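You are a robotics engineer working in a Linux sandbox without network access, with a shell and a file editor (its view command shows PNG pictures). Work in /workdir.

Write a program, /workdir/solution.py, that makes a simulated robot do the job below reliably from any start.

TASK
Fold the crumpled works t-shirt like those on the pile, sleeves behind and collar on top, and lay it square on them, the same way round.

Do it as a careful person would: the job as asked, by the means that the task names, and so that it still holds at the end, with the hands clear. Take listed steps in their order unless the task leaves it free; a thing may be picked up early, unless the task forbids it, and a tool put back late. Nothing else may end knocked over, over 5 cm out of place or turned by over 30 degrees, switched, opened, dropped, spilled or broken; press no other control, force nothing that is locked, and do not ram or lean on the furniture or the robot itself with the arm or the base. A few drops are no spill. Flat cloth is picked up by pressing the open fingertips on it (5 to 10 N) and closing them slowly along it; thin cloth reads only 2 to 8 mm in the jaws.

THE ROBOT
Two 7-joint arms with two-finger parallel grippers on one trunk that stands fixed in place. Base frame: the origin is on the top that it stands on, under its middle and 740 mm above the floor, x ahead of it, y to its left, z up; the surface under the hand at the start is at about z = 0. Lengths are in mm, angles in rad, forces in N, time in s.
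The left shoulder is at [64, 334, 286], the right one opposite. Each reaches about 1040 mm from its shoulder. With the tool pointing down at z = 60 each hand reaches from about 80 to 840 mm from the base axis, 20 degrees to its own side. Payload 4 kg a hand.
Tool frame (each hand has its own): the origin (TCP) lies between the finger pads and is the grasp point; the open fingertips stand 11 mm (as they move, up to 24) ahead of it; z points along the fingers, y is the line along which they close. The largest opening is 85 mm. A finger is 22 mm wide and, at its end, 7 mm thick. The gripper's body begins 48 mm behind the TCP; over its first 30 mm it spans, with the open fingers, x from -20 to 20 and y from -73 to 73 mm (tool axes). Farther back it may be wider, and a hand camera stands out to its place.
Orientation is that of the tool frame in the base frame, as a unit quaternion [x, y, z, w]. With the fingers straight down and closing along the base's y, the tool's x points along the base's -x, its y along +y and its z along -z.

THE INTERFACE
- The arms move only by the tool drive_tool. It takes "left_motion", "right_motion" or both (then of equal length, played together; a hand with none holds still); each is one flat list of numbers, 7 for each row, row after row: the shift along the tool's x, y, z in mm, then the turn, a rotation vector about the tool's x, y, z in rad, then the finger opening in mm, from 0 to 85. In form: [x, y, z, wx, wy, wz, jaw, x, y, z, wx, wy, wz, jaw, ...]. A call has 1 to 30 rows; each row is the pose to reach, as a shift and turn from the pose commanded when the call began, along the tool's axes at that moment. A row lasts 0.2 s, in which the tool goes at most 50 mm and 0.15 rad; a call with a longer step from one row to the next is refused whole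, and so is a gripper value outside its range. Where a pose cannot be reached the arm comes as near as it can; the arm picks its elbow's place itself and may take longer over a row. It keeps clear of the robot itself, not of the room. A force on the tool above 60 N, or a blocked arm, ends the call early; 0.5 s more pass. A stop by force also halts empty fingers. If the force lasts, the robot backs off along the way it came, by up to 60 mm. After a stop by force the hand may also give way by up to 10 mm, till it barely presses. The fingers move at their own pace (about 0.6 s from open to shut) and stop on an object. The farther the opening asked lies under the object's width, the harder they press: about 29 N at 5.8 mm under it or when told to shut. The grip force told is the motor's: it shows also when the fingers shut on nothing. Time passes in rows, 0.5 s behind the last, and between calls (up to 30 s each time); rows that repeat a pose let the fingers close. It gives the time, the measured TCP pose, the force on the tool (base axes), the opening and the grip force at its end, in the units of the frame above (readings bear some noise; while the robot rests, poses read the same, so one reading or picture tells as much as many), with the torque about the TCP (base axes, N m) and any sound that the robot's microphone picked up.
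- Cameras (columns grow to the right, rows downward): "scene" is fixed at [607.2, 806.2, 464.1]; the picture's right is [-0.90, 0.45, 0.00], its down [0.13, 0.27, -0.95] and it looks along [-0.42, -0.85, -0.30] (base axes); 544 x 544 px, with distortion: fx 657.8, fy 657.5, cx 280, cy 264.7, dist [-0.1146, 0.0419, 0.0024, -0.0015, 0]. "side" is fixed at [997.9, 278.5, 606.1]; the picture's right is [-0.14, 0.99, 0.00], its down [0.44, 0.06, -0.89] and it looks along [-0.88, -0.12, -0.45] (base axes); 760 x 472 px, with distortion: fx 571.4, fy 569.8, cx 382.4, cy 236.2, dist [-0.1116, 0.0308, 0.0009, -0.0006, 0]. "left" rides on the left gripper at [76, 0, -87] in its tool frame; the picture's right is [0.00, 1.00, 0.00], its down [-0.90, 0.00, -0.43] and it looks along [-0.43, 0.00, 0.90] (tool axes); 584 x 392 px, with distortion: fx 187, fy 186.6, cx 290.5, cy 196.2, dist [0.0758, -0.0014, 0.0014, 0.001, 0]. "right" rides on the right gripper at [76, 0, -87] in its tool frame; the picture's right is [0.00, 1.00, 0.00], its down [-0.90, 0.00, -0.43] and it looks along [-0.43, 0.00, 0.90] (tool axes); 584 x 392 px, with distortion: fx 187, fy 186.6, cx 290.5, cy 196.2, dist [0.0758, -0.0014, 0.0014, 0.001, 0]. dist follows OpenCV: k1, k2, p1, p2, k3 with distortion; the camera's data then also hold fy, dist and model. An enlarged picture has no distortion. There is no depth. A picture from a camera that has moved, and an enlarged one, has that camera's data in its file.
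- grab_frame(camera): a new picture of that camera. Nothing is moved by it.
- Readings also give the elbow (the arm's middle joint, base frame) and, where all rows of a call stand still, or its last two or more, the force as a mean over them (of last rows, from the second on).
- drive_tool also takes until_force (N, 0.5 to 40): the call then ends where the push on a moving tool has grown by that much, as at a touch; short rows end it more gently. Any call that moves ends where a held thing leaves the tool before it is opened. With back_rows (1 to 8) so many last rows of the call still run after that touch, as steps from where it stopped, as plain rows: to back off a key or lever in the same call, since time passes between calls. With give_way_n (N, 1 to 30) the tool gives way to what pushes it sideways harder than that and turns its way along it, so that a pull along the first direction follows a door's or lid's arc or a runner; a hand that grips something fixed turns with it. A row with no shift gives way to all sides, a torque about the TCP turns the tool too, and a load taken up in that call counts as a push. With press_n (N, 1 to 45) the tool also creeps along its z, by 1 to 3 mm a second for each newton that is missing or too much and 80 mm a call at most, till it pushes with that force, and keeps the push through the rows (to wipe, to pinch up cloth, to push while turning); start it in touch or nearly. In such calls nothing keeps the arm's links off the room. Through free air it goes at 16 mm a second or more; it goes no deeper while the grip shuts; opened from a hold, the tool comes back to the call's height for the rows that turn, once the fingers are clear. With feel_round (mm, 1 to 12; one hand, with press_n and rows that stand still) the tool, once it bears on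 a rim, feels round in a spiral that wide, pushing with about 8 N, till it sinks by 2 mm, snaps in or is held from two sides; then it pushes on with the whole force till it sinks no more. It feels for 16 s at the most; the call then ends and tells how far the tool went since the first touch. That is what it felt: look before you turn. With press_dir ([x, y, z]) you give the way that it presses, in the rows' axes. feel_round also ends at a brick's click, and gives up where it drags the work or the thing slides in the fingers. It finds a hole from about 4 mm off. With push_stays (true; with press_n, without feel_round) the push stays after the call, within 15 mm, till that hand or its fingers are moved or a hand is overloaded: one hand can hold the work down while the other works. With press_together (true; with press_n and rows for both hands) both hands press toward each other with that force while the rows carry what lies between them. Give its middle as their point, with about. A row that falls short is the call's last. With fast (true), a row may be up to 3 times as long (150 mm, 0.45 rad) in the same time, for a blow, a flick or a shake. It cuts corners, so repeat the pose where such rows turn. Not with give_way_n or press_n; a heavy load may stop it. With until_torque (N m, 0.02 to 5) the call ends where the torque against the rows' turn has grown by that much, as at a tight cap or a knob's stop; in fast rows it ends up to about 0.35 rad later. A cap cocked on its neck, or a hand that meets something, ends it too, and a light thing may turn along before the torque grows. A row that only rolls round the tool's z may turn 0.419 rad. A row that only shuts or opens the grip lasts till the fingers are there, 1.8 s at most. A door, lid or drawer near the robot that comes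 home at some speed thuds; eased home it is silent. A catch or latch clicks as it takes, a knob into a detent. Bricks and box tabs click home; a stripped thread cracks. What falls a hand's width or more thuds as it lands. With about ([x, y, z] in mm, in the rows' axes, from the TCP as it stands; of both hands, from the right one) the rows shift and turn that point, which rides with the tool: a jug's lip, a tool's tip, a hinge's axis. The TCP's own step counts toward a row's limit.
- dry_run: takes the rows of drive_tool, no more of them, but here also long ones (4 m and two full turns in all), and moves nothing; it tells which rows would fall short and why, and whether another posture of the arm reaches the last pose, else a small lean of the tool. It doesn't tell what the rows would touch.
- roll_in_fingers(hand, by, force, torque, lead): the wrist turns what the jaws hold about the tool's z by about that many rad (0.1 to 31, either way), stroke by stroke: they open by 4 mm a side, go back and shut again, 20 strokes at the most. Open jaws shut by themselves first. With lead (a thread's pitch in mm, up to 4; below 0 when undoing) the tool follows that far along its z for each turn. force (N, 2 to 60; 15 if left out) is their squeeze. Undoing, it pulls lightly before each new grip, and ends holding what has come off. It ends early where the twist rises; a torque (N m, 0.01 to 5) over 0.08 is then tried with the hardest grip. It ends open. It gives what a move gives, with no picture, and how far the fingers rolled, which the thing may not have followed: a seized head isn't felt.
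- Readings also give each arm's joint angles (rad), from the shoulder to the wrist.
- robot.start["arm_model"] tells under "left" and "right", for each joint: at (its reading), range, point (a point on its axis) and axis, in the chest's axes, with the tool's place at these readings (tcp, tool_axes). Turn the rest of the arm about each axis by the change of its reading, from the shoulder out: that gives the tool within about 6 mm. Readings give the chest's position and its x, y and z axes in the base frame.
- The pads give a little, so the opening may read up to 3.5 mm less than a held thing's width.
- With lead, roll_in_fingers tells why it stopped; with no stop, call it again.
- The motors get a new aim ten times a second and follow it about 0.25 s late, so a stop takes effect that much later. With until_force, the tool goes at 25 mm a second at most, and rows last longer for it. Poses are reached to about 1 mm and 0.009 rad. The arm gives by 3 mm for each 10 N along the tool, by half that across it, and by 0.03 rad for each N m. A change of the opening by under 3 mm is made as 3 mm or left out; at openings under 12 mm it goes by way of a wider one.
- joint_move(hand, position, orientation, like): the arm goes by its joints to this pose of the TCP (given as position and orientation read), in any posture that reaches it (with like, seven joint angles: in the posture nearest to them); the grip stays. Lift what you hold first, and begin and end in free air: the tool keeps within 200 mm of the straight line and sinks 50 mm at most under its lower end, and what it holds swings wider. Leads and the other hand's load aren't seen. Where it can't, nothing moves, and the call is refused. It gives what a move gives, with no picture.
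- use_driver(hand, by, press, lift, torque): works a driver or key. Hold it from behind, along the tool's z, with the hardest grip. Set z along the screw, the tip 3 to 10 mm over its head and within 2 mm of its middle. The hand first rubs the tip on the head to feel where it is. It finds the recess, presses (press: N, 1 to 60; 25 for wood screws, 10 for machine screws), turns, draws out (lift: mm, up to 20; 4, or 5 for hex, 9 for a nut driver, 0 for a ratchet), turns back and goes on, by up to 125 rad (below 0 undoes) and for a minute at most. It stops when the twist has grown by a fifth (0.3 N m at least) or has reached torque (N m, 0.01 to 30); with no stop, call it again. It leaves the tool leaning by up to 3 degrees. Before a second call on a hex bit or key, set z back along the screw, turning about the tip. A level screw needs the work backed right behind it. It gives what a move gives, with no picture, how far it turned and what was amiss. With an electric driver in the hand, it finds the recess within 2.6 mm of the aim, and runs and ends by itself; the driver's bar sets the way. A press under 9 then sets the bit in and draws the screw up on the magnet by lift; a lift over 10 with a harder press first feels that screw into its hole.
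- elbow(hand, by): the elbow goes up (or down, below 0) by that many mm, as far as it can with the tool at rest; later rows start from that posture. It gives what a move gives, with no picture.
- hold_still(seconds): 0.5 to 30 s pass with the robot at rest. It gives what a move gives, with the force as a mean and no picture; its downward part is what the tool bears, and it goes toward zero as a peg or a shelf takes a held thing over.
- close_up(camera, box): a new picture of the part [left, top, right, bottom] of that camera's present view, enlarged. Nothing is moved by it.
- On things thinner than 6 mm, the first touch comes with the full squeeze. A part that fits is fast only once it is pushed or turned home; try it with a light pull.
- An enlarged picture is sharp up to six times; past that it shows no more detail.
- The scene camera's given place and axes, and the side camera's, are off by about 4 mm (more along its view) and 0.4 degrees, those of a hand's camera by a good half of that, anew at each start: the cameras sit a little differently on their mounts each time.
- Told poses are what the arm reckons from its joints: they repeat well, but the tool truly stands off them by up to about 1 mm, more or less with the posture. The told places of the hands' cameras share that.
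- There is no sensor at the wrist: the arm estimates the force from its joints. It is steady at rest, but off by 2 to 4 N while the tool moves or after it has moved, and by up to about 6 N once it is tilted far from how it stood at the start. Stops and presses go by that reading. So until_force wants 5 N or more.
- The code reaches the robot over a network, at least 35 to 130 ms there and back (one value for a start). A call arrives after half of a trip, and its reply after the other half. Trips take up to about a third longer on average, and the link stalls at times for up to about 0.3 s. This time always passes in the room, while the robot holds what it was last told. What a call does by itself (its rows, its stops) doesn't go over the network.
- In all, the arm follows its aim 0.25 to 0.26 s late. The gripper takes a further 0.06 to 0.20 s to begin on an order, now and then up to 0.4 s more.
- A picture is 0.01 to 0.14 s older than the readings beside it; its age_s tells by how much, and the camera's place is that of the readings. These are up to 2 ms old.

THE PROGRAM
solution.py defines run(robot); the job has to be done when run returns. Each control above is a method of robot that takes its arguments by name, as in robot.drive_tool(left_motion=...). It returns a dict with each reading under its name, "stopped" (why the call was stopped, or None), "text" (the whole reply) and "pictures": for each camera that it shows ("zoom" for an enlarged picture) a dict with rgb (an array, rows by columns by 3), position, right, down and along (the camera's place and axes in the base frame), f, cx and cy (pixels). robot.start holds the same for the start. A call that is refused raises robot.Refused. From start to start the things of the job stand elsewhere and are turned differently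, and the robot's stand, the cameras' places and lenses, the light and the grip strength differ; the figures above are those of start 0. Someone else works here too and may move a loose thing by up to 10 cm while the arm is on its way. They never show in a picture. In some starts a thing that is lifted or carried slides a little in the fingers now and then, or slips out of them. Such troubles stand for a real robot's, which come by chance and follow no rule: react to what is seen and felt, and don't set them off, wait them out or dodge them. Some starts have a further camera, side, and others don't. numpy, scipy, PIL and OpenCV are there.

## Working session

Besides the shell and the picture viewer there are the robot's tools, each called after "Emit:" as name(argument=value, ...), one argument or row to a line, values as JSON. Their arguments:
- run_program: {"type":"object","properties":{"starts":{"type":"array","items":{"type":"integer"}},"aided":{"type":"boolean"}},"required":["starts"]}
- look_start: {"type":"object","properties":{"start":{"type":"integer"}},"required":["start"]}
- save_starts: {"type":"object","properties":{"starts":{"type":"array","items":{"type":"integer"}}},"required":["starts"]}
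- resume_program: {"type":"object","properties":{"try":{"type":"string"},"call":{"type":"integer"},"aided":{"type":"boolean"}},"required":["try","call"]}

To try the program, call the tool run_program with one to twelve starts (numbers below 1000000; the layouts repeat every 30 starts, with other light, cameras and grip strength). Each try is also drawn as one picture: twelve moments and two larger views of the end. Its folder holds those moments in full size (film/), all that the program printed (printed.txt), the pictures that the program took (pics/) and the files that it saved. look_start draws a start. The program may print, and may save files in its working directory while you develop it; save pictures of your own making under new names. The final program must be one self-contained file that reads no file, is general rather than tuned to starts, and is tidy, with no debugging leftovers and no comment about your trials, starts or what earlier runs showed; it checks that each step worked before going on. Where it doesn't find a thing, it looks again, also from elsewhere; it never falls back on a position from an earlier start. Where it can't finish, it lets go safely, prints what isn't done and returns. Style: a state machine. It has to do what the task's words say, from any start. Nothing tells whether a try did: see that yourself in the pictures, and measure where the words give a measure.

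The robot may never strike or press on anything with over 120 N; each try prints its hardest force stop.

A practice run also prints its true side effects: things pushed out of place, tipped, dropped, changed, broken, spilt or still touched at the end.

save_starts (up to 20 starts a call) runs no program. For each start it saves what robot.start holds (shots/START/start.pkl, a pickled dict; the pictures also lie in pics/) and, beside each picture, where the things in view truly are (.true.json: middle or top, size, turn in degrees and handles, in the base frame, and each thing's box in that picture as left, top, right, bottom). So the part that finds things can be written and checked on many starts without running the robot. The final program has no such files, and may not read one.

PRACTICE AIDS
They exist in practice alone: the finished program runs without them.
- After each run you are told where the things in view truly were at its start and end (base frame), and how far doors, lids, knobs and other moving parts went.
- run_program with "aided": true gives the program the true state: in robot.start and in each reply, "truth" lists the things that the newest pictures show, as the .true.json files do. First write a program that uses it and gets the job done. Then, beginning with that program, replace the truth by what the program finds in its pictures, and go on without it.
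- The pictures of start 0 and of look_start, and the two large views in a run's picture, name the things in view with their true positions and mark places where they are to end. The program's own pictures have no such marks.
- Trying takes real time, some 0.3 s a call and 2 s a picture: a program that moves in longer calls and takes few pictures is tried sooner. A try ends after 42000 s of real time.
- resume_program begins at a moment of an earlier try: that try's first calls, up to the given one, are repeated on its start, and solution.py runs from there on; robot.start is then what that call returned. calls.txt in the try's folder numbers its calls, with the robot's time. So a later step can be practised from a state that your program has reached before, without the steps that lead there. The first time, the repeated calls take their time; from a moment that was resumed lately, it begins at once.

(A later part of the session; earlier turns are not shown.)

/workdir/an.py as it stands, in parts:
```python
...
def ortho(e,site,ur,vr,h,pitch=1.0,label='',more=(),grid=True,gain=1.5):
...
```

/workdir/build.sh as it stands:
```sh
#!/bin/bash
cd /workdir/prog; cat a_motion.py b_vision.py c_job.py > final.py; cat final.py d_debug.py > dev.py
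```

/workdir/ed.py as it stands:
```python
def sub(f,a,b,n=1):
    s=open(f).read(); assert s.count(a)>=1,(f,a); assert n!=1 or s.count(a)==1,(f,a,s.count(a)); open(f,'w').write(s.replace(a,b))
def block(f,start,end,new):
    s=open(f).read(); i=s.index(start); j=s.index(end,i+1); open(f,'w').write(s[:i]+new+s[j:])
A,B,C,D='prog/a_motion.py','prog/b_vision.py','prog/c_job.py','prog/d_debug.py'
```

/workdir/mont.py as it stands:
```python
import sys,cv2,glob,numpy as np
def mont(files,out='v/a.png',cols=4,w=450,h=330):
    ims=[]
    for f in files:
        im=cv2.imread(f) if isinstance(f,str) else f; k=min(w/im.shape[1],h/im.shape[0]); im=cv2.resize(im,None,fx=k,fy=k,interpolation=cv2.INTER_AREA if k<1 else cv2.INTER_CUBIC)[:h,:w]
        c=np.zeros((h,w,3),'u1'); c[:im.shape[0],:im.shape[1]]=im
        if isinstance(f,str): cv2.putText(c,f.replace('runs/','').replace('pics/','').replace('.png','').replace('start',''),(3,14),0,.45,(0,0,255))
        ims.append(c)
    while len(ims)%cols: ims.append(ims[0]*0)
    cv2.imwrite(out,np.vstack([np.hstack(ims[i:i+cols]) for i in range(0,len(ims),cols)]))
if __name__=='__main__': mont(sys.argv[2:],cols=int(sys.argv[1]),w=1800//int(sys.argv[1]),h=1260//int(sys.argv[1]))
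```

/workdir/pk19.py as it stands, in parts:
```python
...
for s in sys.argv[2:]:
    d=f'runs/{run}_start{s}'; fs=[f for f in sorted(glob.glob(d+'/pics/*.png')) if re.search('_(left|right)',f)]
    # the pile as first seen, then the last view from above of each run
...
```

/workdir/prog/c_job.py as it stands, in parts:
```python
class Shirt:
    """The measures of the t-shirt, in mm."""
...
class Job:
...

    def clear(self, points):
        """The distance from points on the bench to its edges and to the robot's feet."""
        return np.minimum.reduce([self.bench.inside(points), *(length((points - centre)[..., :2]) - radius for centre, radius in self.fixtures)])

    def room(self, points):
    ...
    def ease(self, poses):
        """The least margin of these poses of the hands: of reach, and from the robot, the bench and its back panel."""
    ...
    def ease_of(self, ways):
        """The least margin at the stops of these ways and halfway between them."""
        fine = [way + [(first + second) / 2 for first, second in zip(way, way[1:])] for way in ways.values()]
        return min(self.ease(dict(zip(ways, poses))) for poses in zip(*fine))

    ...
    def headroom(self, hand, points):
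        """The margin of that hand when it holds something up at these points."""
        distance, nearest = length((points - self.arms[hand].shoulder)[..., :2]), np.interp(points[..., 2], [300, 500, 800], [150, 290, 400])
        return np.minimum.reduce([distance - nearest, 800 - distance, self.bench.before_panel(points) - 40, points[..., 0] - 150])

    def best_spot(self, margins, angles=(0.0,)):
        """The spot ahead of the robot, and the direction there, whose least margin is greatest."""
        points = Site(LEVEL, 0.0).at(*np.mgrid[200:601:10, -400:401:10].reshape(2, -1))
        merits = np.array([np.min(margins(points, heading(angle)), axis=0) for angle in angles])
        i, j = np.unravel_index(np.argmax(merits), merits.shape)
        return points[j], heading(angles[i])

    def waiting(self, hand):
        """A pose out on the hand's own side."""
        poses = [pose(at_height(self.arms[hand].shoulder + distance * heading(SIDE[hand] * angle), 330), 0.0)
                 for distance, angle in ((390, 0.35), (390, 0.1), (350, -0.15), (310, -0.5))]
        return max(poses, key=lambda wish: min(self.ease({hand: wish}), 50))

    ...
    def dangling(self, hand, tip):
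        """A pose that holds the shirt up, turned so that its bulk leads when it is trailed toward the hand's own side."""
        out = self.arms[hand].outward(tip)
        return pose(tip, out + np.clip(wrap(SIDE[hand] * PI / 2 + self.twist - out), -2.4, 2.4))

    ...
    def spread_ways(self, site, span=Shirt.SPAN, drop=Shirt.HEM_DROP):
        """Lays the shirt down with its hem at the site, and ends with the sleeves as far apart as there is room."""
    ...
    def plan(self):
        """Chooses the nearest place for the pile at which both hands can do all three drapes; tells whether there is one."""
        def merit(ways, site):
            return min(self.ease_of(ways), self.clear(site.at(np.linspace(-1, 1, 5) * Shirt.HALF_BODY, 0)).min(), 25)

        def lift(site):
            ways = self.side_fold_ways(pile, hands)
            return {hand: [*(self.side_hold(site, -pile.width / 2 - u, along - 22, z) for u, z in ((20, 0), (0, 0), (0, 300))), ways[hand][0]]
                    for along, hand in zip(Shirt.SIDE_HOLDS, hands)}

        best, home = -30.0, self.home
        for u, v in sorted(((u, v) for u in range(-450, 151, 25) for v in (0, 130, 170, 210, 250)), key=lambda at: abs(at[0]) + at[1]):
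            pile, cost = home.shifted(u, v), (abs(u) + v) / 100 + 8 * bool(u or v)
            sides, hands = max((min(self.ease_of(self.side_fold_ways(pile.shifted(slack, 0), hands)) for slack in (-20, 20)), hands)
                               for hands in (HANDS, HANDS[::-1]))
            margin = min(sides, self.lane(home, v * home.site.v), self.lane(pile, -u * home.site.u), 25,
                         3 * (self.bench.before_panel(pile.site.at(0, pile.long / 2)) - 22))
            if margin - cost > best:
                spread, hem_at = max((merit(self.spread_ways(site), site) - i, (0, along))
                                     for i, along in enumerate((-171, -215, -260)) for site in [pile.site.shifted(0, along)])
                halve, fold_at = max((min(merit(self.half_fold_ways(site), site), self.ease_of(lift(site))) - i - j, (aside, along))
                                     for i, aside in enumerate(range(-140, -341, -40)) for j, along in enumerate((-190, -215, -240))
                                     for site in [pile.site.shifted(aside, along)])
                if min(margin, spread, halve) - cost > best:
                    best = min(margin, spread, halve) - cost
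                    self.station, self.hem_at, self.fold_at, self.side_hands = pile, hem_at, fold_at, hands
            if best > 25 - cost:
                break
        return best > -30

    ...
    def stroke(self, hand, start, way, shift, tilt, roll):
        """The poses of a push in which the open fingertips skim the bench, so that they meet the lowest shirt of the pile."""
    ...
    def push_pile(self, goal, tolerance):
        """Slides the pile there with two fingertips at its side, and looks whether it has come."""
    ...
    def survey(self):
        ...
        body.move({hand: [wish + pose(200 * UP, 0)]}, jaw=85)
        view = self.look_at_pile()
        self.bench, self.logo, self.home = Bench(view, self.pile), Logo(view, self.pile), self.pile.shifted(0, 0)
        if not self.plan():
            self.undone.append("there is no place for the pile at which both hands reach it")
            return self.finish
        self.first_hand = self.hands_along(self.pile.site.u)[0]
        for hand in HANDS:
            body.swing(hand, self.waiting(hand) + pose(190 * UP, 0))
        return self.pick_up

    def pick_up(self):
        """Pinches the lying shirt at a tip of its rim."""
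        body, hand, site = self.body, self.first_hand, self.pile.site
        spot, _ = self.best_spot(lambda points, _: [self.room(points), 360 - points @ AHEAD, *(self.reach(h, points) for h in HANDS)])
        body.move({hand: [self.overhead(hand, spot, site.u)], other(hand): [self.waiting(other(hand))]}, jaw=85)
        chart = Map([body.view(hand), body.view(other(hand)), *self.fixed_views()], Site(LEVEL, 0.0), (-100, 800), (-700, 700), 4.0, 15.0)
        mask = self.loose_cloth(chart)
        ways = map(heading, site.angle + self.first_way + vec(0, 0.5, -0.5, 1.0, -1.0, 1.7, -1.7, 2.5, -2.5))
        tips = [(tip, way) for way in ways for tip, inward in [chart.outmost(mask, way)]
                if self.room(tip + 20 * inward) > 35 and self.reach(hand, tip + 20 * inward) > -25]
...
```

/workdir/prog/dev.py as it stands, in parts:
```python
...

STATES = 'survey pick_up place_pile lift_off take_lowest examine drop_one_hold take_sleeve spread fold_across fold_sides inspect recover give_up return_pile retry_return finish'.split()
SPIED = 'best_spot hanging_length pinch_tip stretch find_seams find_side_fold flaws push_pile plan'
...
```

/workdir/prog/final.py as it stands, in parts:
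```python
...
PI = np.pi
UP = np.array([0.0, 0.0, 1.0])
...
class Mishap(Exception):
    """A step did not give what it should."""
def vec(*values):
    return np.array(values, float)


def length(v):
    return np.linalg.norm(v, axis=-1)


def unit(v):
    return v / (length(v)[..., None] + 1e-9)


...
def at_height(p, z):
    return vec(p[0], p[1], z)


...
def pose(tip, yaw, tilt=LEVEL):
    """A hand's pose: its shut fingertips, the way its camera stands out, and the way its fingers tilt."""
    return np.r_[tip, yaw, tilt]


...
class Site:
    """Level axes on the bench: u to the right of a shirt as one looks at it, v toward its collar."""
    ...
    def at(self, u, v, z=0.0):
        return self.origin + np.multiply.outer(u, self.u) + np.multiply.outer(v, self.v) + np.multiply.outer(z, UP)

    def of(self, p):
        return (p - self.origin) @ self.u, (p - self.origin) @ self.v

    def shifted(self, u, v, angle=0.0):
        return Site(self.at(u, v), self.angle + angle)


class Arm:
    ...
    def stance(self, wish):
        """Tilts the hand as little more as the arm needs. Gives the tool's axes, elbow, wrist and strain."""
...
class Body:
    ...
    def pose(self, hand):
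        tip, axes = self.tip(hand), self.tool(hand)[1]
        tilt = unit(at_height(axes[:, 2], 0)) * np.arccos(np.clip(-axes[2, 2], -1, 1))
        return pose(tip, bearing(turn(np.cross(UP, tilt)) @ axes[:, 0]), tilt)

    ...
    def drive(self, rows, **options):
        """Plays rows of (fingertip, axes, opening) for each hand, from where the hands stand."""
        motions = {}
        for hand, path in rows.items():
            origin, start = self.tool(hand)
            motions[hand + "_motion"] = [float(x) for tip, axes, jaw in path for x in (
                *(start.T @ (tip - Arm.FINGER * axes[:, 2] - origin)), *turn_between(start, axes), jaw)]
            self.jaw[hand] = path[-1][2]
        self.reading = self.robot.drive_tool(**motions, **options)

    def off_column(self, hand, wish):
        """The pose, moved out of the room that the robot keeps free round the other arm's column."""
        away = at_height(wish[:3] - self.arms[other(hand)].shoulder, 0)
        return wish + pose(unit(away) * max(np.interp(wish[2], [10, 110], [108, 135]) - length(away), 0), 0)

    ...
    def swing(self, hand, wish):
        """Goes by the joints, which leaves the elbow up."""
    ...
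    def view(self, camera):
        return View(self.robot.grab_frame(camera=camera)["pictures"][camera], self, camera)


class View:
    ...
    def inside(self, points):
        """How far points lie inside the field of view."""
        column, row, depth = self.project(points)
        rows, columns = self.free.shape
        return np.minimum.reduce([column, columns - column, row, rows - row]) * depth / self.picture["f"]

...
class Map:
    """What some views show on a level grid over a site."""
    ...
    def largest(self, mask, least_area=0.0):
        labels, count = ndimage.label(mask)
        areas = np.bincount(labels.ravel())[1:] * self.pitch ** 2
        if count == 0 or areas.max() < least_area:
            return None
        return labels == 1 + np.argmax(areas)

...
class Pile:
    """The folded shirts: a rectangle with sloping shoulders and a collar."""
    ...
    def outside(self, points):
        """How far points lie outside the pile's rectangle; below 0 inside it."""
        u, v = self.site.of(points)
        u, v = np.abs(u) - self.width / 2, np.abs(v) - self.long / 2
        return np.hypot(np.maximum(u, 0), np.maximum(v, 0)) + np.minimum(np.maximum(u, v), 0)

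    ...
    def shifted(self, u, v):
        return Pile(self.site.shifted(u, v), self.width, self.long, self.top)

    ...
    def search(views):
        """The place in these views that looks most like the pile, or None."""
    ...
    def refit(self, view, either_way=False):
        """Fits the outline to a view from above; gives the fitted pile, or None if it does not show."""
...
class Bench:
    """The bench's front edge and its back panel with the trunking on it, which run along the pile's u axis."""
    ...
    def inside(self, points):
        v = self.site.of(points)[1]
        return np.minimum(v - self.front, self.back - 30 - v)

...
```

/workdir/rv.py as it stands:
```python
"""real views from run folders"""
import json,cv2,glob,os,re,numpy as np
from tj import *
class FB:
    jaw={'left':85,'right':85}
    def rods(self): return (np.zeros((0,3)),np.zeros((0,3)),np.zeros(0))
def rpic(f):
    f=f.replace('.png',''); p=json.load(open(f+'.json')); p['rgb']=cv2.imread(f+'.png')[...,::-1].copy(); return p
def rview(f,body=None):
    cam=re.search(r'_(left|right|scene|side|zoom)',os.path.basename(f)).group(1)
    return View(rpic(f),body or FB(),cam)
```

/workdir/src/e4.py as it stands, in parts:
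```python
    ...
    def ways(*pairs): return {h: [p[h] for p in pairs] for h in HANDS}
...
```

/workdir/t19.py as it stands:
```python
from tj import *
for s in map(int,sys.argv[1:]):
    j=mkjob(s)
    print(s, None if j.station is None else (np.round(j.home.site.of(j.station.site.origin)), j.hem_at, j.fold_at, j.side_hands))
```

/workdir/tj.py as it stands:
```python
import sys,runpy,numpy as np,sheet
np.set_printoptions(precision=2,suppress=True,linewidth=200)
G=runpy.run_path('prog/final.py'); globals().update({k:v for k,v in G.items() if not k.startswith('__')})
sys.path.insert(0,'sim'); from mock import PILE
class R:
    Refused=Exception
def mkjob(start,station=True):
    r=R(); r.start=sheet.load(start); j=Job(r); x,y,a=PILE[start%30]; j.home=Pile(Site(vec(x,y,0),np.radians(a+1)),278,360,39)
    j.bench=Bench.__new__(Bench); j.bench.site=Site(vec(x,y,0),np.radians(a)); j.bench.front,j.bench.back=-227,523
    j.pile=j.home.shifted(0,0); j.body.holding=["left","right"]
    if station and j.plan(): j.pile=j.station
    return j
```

View /workdir/v/a.png

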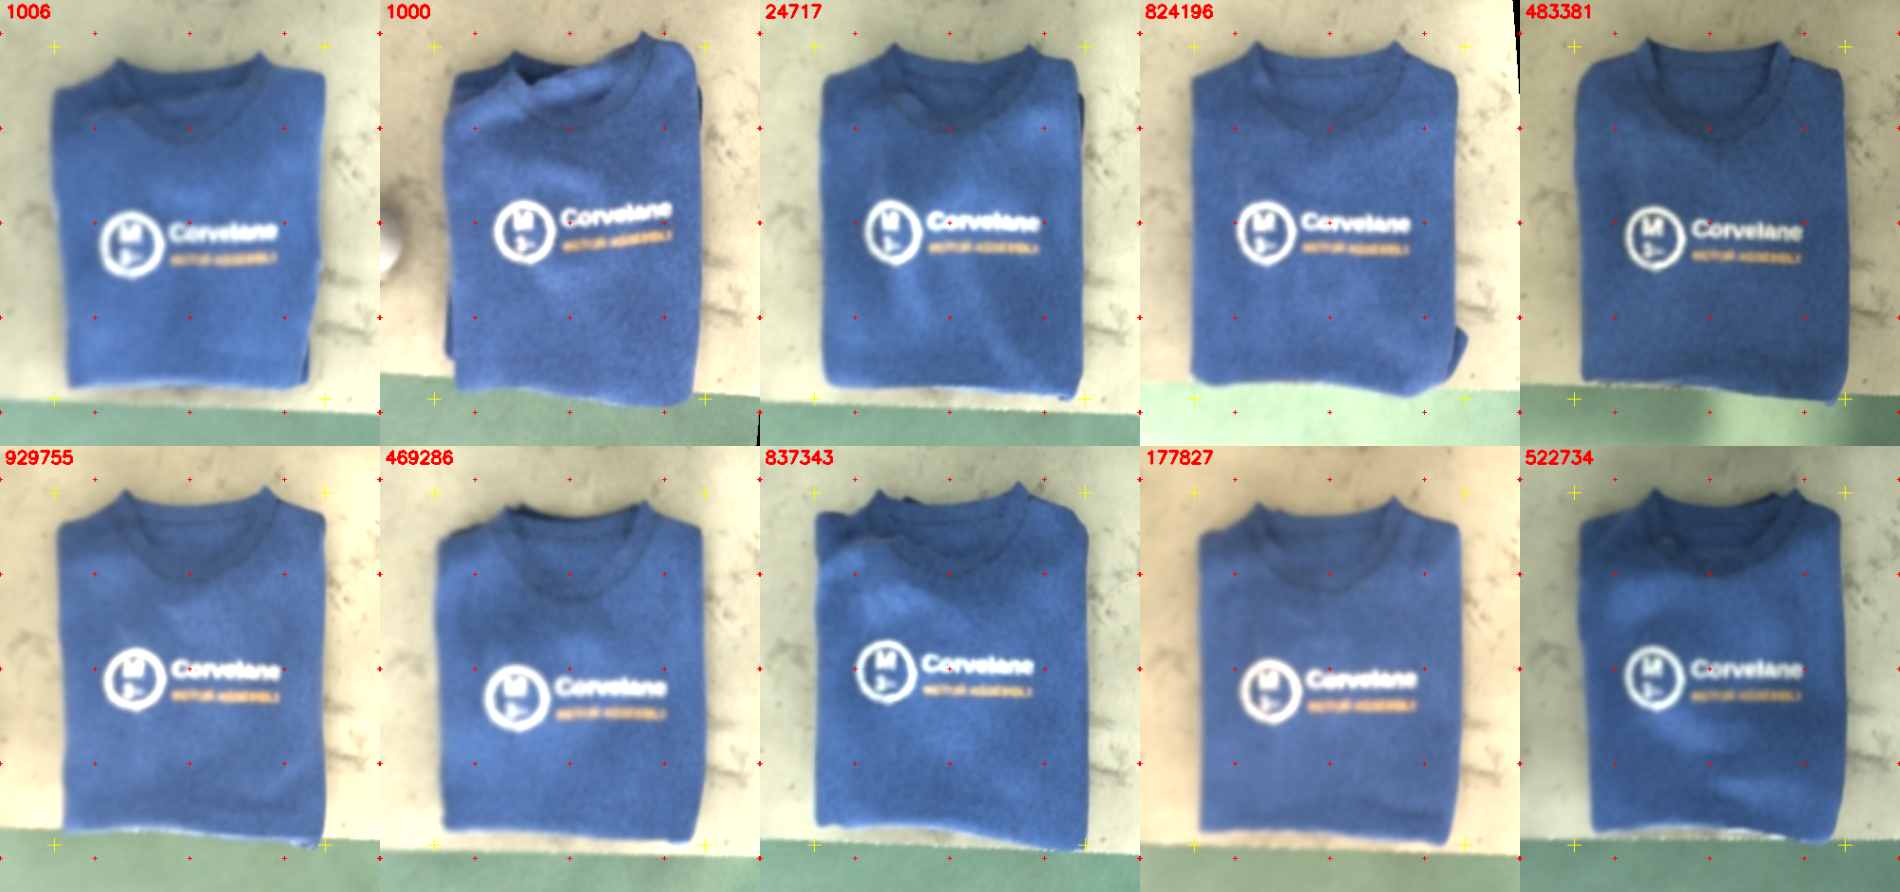

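```bash
cd /workdir; ls runs/019_start249983/pics/*.png | xargs -n1 basename | sed 's/.png//' | tr '\n' ' '; cat > s19.py <<'E'
import sys; from an import *
d='runs/019_start249983/pics/'; x,y,a=PILE[23]; pile=Pile(Site(vec(x,y,0),np.radians(a+1)),278,360,39); site=pile.site.shifted(0,-171); ims=[]
for fs in (('083_right','084_left'),('135_right','136_left')):
    vs=[rview(d+f+'.png') for f in fs]
    ch=Map(vs,site,(-380,380),(0,560)); sh=ch.largest(ch.cloth,100000); v=ch.v[:,0]
    print(fs,'area',ch.cloth.sum()*4, None if sh is None else sh.sum()*4)
    if sh is not None:
      for side in (-1,1):
        outward=side*ch.u; edge=np.where(~sh&(outward>100),outward,380).min(1); waist=np.median(edge[np.abs(v-260)<30])
        print(' waist',waist,'top',np.median(np.where(sh,ch.v,0).max(0)[np.abs(outward[0]-170)<40]),'pit',min(v[(v>270)&(edge>waist+45)],default=0))
    ims.append(ortho(dict(f=d+fs[0]+'.png',tr=None),pile.site,(-400,400),(-260,480),25.,1.6,fs[0],more=[dict(f=d+fs[1]+'.png')]))
ims.append(ortho(dict(f=d+'146_left.png',tr=None),pile.site,(-500,280),(-260,240),20.,1.3,'146'))
ims+= [cv2.imread(d+f+'.png') for f in ('061_scene','076_scene','115_scene','129_scene','083_right','084_left')]
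mont(ims,cols=3,w=560,h=460)
E
python3 s19.py
```

```text
000_left 000_right 000_scene 000_side 002_scene 003_side 006_left 008_left 011_right 013_right 016_left 023_left 029_right 030_left 031_scene 032_side 034_right 042_left 046_left 053_left 061_scene 068_left 076_scene 083_right 084_left 089_right 090_left 091_scene 092_side 094_right 102_left 108_left 115_scene 122_right 129_scene 135_right 136_left 146_left 151_right 152_left 153_scene 154_side 156_right 164_left 171_left 178_scene 183_left 191_left 197_left 202_left 208_left 214_left 222_scene 228_left 235_scene 242_right 243_left 250_right 251_left 252_scene 253_side 255_right 262_left 269_left 277_scene 283_left 289_scene ('083_right', '084_left') area 187960 187356
 waist 164.0 top 450.0 pit 356.0
 waist 154.0 top 148.0 pit 0
('135_right', '136_left') area 205556 205556
 waist 164.0 top 458.0 pit 358.0
 waist 208.0 top 464.0 pit 400.0
```

View /workdir/v/a.png

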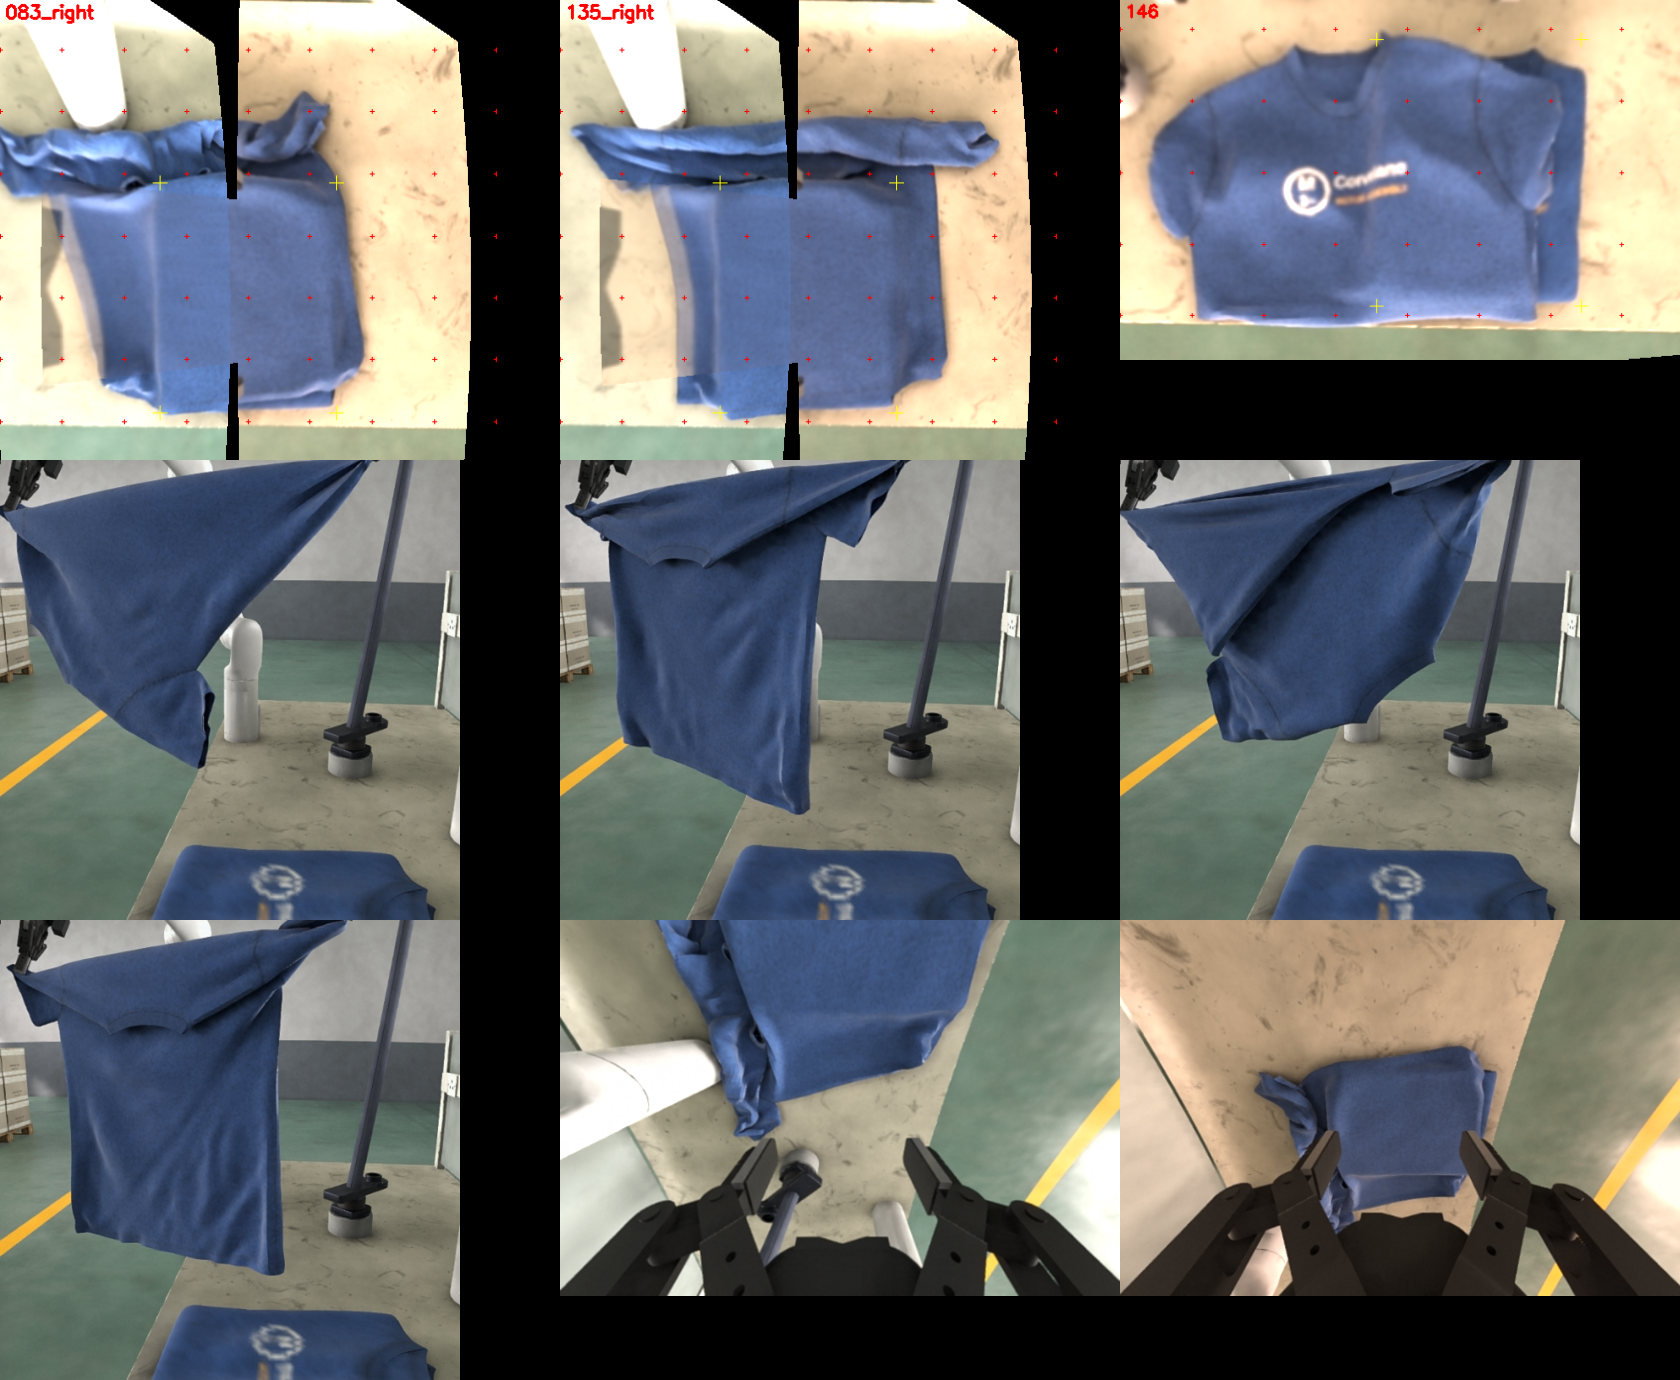

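```bash
cd /workdir; ls runs/019_start249983/film | tr '\n' ' '; cat > t22.py <<'E'
from an import *
def replay(s,run='019'):
    d=f'runs/{run}_start{s}/pics/'; fs=[f for f in sorted(glob.glob(d+'*.png')) if re.search('_(left|right)',f) and '/000' not in f]
    j=mkjob(s%30,False); x,y,a=PILE[s%30]; p=Pile(Site(vec(x,y,0),np.radians(a)),280,362,38); view=rview(fs[5]); j.pile=p.refit(view); j.home=j.pile.shifted(0,0); j.bench=Bench(view,j.pile); j.plan(); j.pile=j.station
    return j
if __name__=='__main__':
  for s in map(int,sys.argv[1:]):
    j=replay(s); site=j.pile.site
    print(s,'home',j.home.site.origin[:2].round(),round(np.degrees(j.home.site.angle),1),'bench',j.bench.front,j.bench.back,'station',np.round(j.home.site.of(site.origin)),j.hem_at,j.fold_at,'column',np.round(site.of(j.arms['left'].shoulder)))
    for span in (640,660,680,700):
        w=j.spread_ways(site.shifted(*j.hem_at),span,490); print('  span',span,{h:np.round(site.of(j.body.off_column(h,w[h][-1])[:3])) for h in w},'ease %.0f end %.0f'%(j.ease_of(w),j.ease({h:w[h][-1] for h in w})))
E
python3 t22.py 249983 469286 24717 837343; python3 mont.py 2 runs/019_start249983/film/*135*.png
```

```text
00_0s.png 01_38s.png 02_58s.png 03_100s.png 04_135s.png 05_185s.png 06_220s.png 07_300s.png 08_395s.png 09_458s.png 10_511s.png 11_552s.png 249983 home [460. 285.] 46.0 bench -217.0 515.0 station [0. 0.] (0, -171) (-140, -190) column [-245.  319.]
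  span 640 {'right': array([-356.,  260.]), 'left': array([320., 279.])} ease 25 end 25
  span 660 {'right': array([-359.,  266.]), 'left': array([330., 279.])} ease 34 end 34
  span 680 {'right': array([-361.,  270.]), 'left': array([340., 279.])} ease 43 end 43
  span 700 {'right': array([-362.,  274.]), 'left': array([350., 279.])} ease 52 end 52
469286 home [464. 285.] 46.3 bench -223.0 521.0 station [0. 0.] (0, -171) (-140, -190) column [-246.  323.]
  span 640 {'right': array([-354.,  259.]), 'left': array([320., 279.])} ease 26 end 26
  span 660 {'right': array([-357.,  265.]), 'left': array([330., 279.])} ease 35 end 35
  span 680 {'right': array([-360.,  270.]), 'left': array([340., 279.])} ease 43 end 43
  span 700 {'right': array([-362.,  274.]), 'left': array([350., 279.])} ease 52 end 52
24717 home [534. 359.] 46.3 bench -223.0 521.0 station [0. 0.] (0, -171) (-180, -190) column [-348.  322.]
  span 640 {'right': array([-238.,  262.]), 'left': array([270., 279.])} ease 30 end 30
  span 660 {'right': array([-234.,  269.]), 'left': array([255., 279.])} ease 43 end 43
  span 680 {'right': array([-237.,  264.]), 'left': array([265., 279.])} ease 34 end 34
  span 700 {'right': array([-240.,  258.]), 'left': array([275., 279.])} ease 26 end 26
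837343 home [530. 360.] 45.0 bench -223.0 527.0 station [0. 0.] (0, -171) (-180, -190) column [-354.  311.]
  span 640 {'right': array([-237.,  266.]), 'left': array([270., 279.])} ease 29 end 29
  span 660 {'right': array([-235.,  272.]), 'left': array([255., 279.])} ease 38 end 43
  span 680 {'right': array([-236.,  268.]), 'left': array([265., 279.])} ease 34 end 34
  span 700 {'right': array([-234.,  274.]), 'left': array([250., 279.])} ease 39 end 47
```

```bash
cd /workdir; python3 - <<'E'
from an import *
d='runs/019_start249983/'
mont([cv2.imread(d+f) for f in ('film/04_135s.png','film/08_395s.png','film/09_458s.png','film/10_511s.png','pics/091_scene.png','pics/092_side.png')],cols=3,w=600,h=560)
E
sed -n '56,70p;100,112p' runs/019_start249983/calls.txt | tr '\n' ';'; echo; sed -n '190,257p' runs/019_start249983/calls.txt | sed 's/drive_tool/d/; s/grab_frame/G/' | tr '\n' ';'
```

```text
56 118.1 s drive_tool;57 122.3 s drive_tool;58 127.4 s drive_tool;59 127.4 s grab_frame;60 130.4 s drive_tool;61 134.6 s drive_tool;62 136.4 s drive_tool;63 139.0 s drive_tool;64 140.7 s elbow;65 140.8 s grab_frame;66 140.8 s grab_frame;67 142.1 s drive_tool;68 142.8 s drive_tool;69 145.8 s drive_tool;70 145.8 s grab_frame;100 208.9 s drive_tool;101 210.9 s drive_tool;102 215.7 s drive_tool;103 220.2 s drive_tool;104 220.2 s grab_frame;105 223.2 s drive_tool;106 227.6 s drive_tool;107 230.0 s drive_tool;108 233.1 s drive_tool;109 233.2 s grab_frame;110 233.2 s grab_frame;111 236.2 s drive_tool;112 238.0 s drive_tool;
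190 413.5 s d;191 414.8 s d;192 417.6 s d;193 417.6 s G;194 420.4 s d;195 422.1 s d;196 424.3 s d;197 428.2 s d;198 433.2 s d;199 433.2 s G;200 437.4 s d;201 438.3 s elbow;202 443.0 s d;203 444.2 s d;204 447.3 s d;205 449.0 s elbow;206 449.1 s G;207 449.1 s G;208 451.2 s d;209 452.1 s d;210 452.8 s d;211 454.6 s d;212 457.5 s d;213 457.6 s G;214 457.7 s G;215 457.7 s G;216 457.8 s G;217 462.4 s d;218 462.4 s G;219 465.4 s d;220 467.1 s d;221 470.3 s d;222 477.1 s d;223 479.1 s d;224 481.3 s d;225 481.3 s G;226 483.6 s d;227 485.6 s d;228 488.6 s joint_move;229 491.9 s d;230 494.9 s d;231 494.9 s G;232 497.1 s d;233 498.9 s d;234 500.6 s d;235 504.3 s d;236 506.2 s elbow;237 511.1 s d;238 511.1 s G;239 513.5 s d;240 517.1 s d;241 518.6 s d;242 519.8 s d;243 521.7 s d;244 521.8 s G;245 523.8 s d;246 525.5 s d;247 528.3 s d;248 532.4 s d;249 537.3 s d;250 537.3 s G;251 540.7 s d;252 541.8 s d;253 542.6 s d;254 545.9 s d;255 548.7 s d;256 549.8 s d;257 552.1 s d;
```

View /workdir/v/a.png

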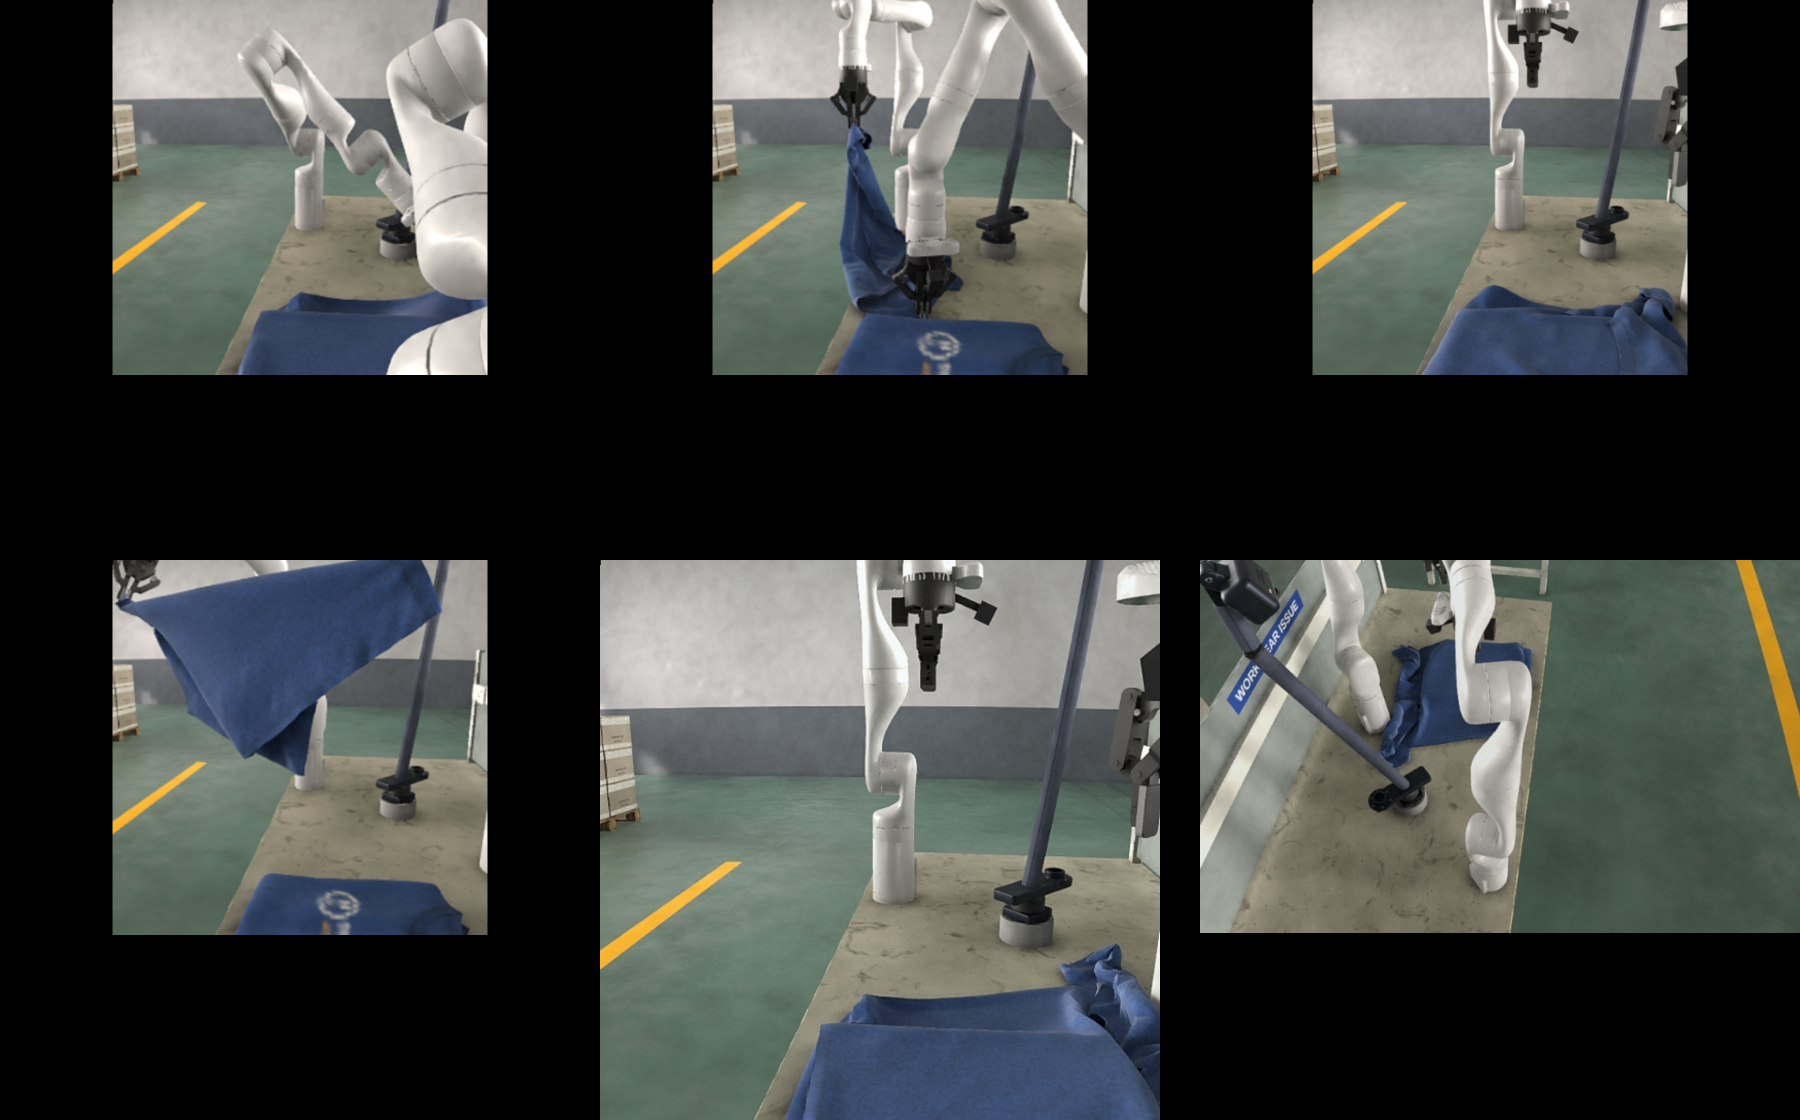

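```bash
cd /workdir; python3 - <<'E'
from ed import *
sub(C,'''            return min(self.ease_of(ways), self.clear(site.at(np.linspace(-1, 1, 5) * Shirt.HALF_BODY, 0)).min(), 25)
''','''            edge, held = site.at(np.linspace(-1, 1, 5) * Shirt.HALF_BODY, 0), np.linspace(*(way[-1][:3] for way in ways.values()), 25)
            return min(self.ease_of(ways), self.clear(edge).min(), self.off_feet(held).min(), 25)
''')
sub(C,'''    def clear(self, points):
        """The distance from points on the bench to its edges and to the robot's feet."""
        return np.minimum.reduce([self.bench.inside(points), *(length((points - centre)[..., :2]) - radius for centre, radius in self.fixtures)])
''','''    def off_feet(self, points):
        """The distance from points on the bench to the robot's feet."""
        return np.min([length((points - centre)[..., :2]) - radius for centre, radius in self.fixtures], axis=0)

    def clear(self, points):
        """The distance from points on the bench to its edges and to the robot's feet."""
        return np.minimum(self.bench.inside(points), self.off_feet(points))
''')
E
./build.sh; cat > t23.py <<'E'
from t22 import *
for s in map(int,sys.argv[1:]):
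    j=replay(s); site=j.pile.site; w=j.spread_ways(site.shifted(*j.hem_at),670,490)
    print(s,s%30,np.round(j.home.site.of(site.origin)),j.hem_at,j.fold_at,j.side_hands,'col',np.round(site.of(j.arms['left'].shoulder)),'ends',[np.round(site.of(w[h][-1][:3])) for h in w])
E
S="249983 469286 24717 837343 824196 483381 177827 1006 1000 929755 522734"; python3 t23.py $S > /tmp/after.txt & (mkdir -p /tmp/old && cd /tmp/old && cp -r /workdir/prog_019 prog 2>/dev/null; ln -sfn /workdir/runs runs; ln -sfn /workdir/shots shots; ln -sfn /workdir/sim sim; ln -sfn /workdir/start0 start0; cp /workdir/*.py . ; python3 t23.py $S > /tmp/before.txt); wait; cat /tmp/after.txt; diff /tmp/before.txt /tmp/after.txt
```

```text
249983 23 [50.  0.] (0, -171) (-140, -190) ('right', 'left') col [-295.  319.] ends [array([-210.,  279.]), array([210., 279.])]
469286 26 [50.  0.] (0, -171) (-140, -190) ('right', 'left') col [-296.  323.] ends [array([-210.,  279.]), array([210., 279.])]
24717 27 [0. 0.] (0, -171) (-180, -190) ('right', 'left') col [-348.  322.] ends [array([-260.,  279.]), array([260., 279.])]
837343 13 [0. 0.] (0, -171) (-180, -190) ('right', 'left') col [-354.  311.] ends [array([-260.,  279.]), array([260., 279.])]
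824196 6 [-225.   -0.] (0, -171) (-140, -190) ('right', 'left') col [-320.  327.] ends [array([-235.,  279.]), array([235., 279.])]
483381 21 [-75.  -0.] (0, -171) (-140, -190) ('right', 'left') col [-319.  327.] ends [array([-235.,  279.]), array([235., 279.])]
177827 17 [-125.   -0.] (0, -171) (-140, -190) ('right', 'left') col [-317.  327.] ends [array([-235.,  279.]), array([235., 279.])]
1006 16 [  0. 210.] (0, -215) (-140, -190) ('right', 'left') col [-810.  112.] ends [array([-335.,  235.]), array([335., 235.])]
1000 10 [-200.  250.] (0, -260) (-340, -215) ('left', 'right') col [-705. -290.] ends [array([-335.,  190.]), array([335., 190.])]
929755 25 [-375.  250.] (0, -260) (-140, -240) ('right', 'left') col [-586. -336.] ends [array([-335.,  190.]), array([335., 190.])]
522734 14 [-375.  250.] (0, -260) (-140, -240) ('right', 'left') col [-583. -339.] ends [array([-335.,  190.]), array([335., 190.])]
1,2c1,2
< 249983 23 [0. 0.] (0, -171) (-140, -190) ('right', 'left') col [-245.  319.] ends [array([-335.,  279.]), array([335., 279.])]
< 469286 26 [0. 0.] (0, -171) (-140, -190) ('right', 'left') col [-246.  323.] ends [array([-335.,  279.]), array([335., 279.])]
---
> 249983 23 [50.  0.] (0, -171) (-140, -190) ('right', 'left') col [-295.  319.] ends [array([-210.,  279.]), array([210., 279.])]
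> 469286 26 [50.  0.] (0, -171) (-140, -190) ('right', 'left') col [-296.  323.] ends [array([-210.,  279.]), array([210., 279.])]
```

```bash
cd /workdir; python3 - <<'E'
from ed import *
sub(C,'''            edge, held = site.at(np.linspace(-1, 1, 5) * Shirt.HALF_BODY, 0), np.linspace(*(way[-1][:3] for way in ways.values()), 25)
            return min(self.ease_of(ways), self.clear(edge).min(), self.off_feet(held).min(), 25)
''','''            return min(self.ease_of(ways), self.clear(site.at(np.linspace(-1, 1, 5) * Shirt.HALF_BODY, 0)).min(), 25)

        def spread_merit(site):
            ways = self.spread_ways(site)
            first, second = (way[-1][:3] for way in ways.values())
            return min(merit(ways, site), self.off_feet(np.linspace(first, second, 25)).min(), length(first - second) - 430)
''')
sub(C,'''                spread, hem_at = max((merit(self.spread_ways(site), site) - i, (0, along))
                                     for i, along in enumerate((-171, -215, -260)) for site in [pile.site.shifted(0, along)])
''','''                spread, hem_at = max((spread_merit(pile.site.shifted(0, along)) - i, (0, along)) for i, along in enumerate((-171, -215, -260)))
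''')
E
./build.sh; S="249983 469286 24717 837343 824196 483381 177827 1006 1000 929755 522734"; python3 t23.py $S > /tmp/after.txt & python3 t19.py 23 26 0 1 2 3 4 5 7 8 9 11 12 15 18 19 22 24 28; wait; diff /tmp/before.txt /tmp/after.txt
cat > t24.py <<'E'
from t22 import *
# outbound push for the nearest pile: which stroke, and its margins beside the arm that holds the shirt up
j=replay(249983); j.pile=j.home.shifted(0,0); self=j; holder,idle='right','left'
spot,_=self.best_spot(lambda points, _: [self.bench.inside(points), self.headroom(holder, points + self.HANG_HEIGHT * UP) + 50,(length(points - at_height(self.arms[holder].shoulder, 0)) - 420) / 3,*(pile.outside(points) / 3 for pile in (self.pile, self.station)), length(points - at_height(self.arms[idle].shoulder, 0)) / 8])
top=self.dangling(holder,spot+850*UP); print('hang',spot)
way=j.home.site.u; start=j.pile.site.origin-153*way; shift=j.station.site.origin-j.pile.site.origin
for roll in (0,PI):
  for tilt in (0.4,0):
    P=j.stroke('left',start,way,shift,tilt,roll); print(roll,tilt,[round(j.ease({'right':top,'left':w})) for w in P],'to shirt',round(min(length((j.arms['left'].stance(w)[2]-spot)[:2]) for w in P)),P[2][:3].round())
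E
python3 t24.py
```

```text
23 (array([100.,   0.]), (0, -171), (-180, -190), ('right', 'left'))
26 (array([0., 0.]), (0, -171), (-140, -190), ('right', 'left'))
0 (array([-125.,   -0.]), (0, -171), (-140, -190), ('right', 'left'))
1 (array([-225.,   -0.]), (0, -171), (-140, -190), ('right', 'left'))
2 (array([-75.,  -0.]), (0, -171), (-140, -190), ('right', 'left'))
3 (array([-125.,   -0.]), (0, -171), (-140, -190), ('right', 'left'))
4 (array([-225.,   -0.]), (0, -171), (-140, -190), ('right', 'left'))
5 (array([-225.,   -0.]), (0, -171), (-140, -190), ('right', 'left'))
7 (array([0., 0.]), (0, -171), (-180, -190), ('right', 'left'))
8 (array([0., 0.]), (0, -171), (-180, -190), ('right', 'left'))
9 (array([0., 0.]), (0, -171), (-140, -190), ('right', 'left'))
11 (array([0., 0.]), (0, -171), (-180, -190), ('right', 'left'))
12 (array([0., 0.]), (0, -171), (-180, -190), ('right', 'left'))
15 (array([0., 0.]), (0, -171), (-180, -190), ('right', 'left'))
18 (array([0., 0.]), (0, -171), (-180, -190), ('right', 'left'))
19 (array([-225.,   -0.]), (0, -171), (-140, -190), ('right', 'left'))
22 (array([-225.,   -0.]), (0, -171), (-140, -190), ('right', 'left'))
24 (array([0., 0.]), (0, -171), (-180, -190), ('right', 'left'))
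28 (array([-375.,  250.]), (0, -260), (-140, -215), ('right', 'left'))
1,2c1,2
< 249983 23 [0. 0.] (0, -171) (-140, -190) ('right', 'left') col [-245.  319.] ends [array([-335.,  279.]), array([335., 279.])]
< 469286 26 [0. 0.] (0, -171) (-140, -190) ('right', 'left') col [-246.  323.] ends [array([-335.,  279.]), array([335., 279.])]
---
> 249983 23 [75.  0.] (0, -171) (-140, -190) ('right', 'left') col [-320.  319.] ends [array([-235.,  279.]), array([235., 279.])]
> 469286 26 [75.  0.] (0, -171) (-140, -190) ('right', 'left') col [-321.  323.] ends [array([-235.,  279.]), array([235., 279.])]
hang [260. 150.   0.]
0 0.4 [92, 92, 49, 49, 49, 49, 92] to shirt 50 [341. 162.  -4.]
0 0 [92, 92, 50, 50, 50, 50, 92] to shirt 77 [337. 158.  -9.]
3.141592653589793 0.4 [92, 92, 49, 49, 49, 49, 92] to shirt 50 [341. 162.  -4.]
3.141592653589793 0 [92, 92, 50, 50, 50, 50, 92] to shirt 77 [337. 158.  -9.]
```

```bash
cd /workdir; python3 - <<'E'
from ed import *
sub(C,'''            body.swing(hand, self.waiting(hand) + pose(190 * UP, 0))
        return self.pick_up
''','''            body.swing(hand, self.waiting(hand) + pose(190 * UP, 0))
        return self.make_room

    def make_room(self):
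        """Slides a pile that stands too near the robot farther out, while no shirt hangs in the way of the push."""
        home, station = self.home.site, self.station.site
        if unit(station.origin - home.origin) @ unit(home.origin) > 0.8:
            self.pile_pushed = True
            if not self.push_pile(station, 24):
                raise Mishap("the pile does not come to its working place")
        return self.pick_up
''')
sub(D,"STATES = 'survey pick_up","STATES = 'survey make_room pick_up")
E
./build.sh; cat > t25.py <<'E'
from tj import *
print({k:PILE[k] for k in (9,23,26,7)})
for s,dx,da in ((26,0,0),(9,0,0),(9,-5,-1),(9,5,1),(23,-6,-1),(23,6,1),(26,-6,1),(26,6,-1)):
    j=mkjob(s,False); j.home.site=j.home.site.shifted(dx,dx,np.radians(da)); j.pile=j.home.shifted(0,0); j.plan(); j.pile=j.station; site=j.pile.site
    w=j.spread_ways(site.shifted(*j.hem_at),690,490)
    print(s,dx,da,np.round(j.home.site.of(site.origin)),j.hem_at,j.fold_at,'col',np.round(site.of(j.arms['left'].shoulder)),'ends',[np.round(site.of(w[h][-1][:3])) for h in w])
E
python3 t25.py; grep -h "^bench" runs/014_start{69,83}/log.txt runs/013_start{39,53,56}/log.txt | cut -c1-200
```

```text
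{9: (565, 320, 45), 23: (459, 285, 45), 26: (494, 249, 45), 7: (530, 356, 45)}
26 0 0 [0. 0.] (0, -171) (-140, -190) col [-243.  368.] ends [array([-345.,  279.]), array([345., 279.])]
9 0 0 [0. 0.] (0, -171) (-140, -190) col [-344.  370.] ends [array([-345.,  279.]), array([345., 279.])]
9 -5 -1 [0. 0.] (0, -171) (-140, -190) col [-345.  369.] ends [array([-345.,  279.]), array([345., 279.])]
9 5 1 [0. 0.] (0, -171) (-140, -190) col [-342.  371.] ends [array([-345.,  279.]), array([345., 279.])]
23 -6 -1 [75. -0.] (0, -171) (-140, -190) col [-319.  320.] ends [array([-245.,  279.]), array([245., 279.])]
23 6 1 [100.  -0.] (0, -171) (-180, -190) col [-345.  317.] ends [array([-245.,  279.]), array([245., 279.])]
26 -6 1 [0. 0.] (0, -171) (-140, -190) col [-231.  378.] ends [array([-345.,  279.]), array([345., 279.])]
26 6 -1 [0. 0.] (0, -171) (-140, -190) col [-255.  358.] ends [array([-345.,  279.]), array([345., 279.])]
bench -223.0 527.0 home Pile([568.46 321.97],46.6,280x361,38) station Pile([568.46 321.97],46.6,280x361,38) (0, -171) (-140, -190) ('right', 'left')
bench -223.0 527.0 home Pile([458.96 285.12],46.2,281x360,39) station Pile([458.96 285.12],46.2,281x360,39) (0, -171) (-140, -190) ('right', 'left')
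bench -223.0 521.0 home Pile([565.89 319.84],46.4,282x363,39) station Pile([565.89 319.84],46.4,282x363,39)
bench -223.0 521.0 home Pile([460.99 285.18],46.1,281x361,39) station Pile([535.97 363.06],46.1,281x361,39)
bench -223.0 521.0 home Pile([461.71 282.46],46.1,277x359,39) station Pile([539.   362.67],46.1,277x359,39)
```

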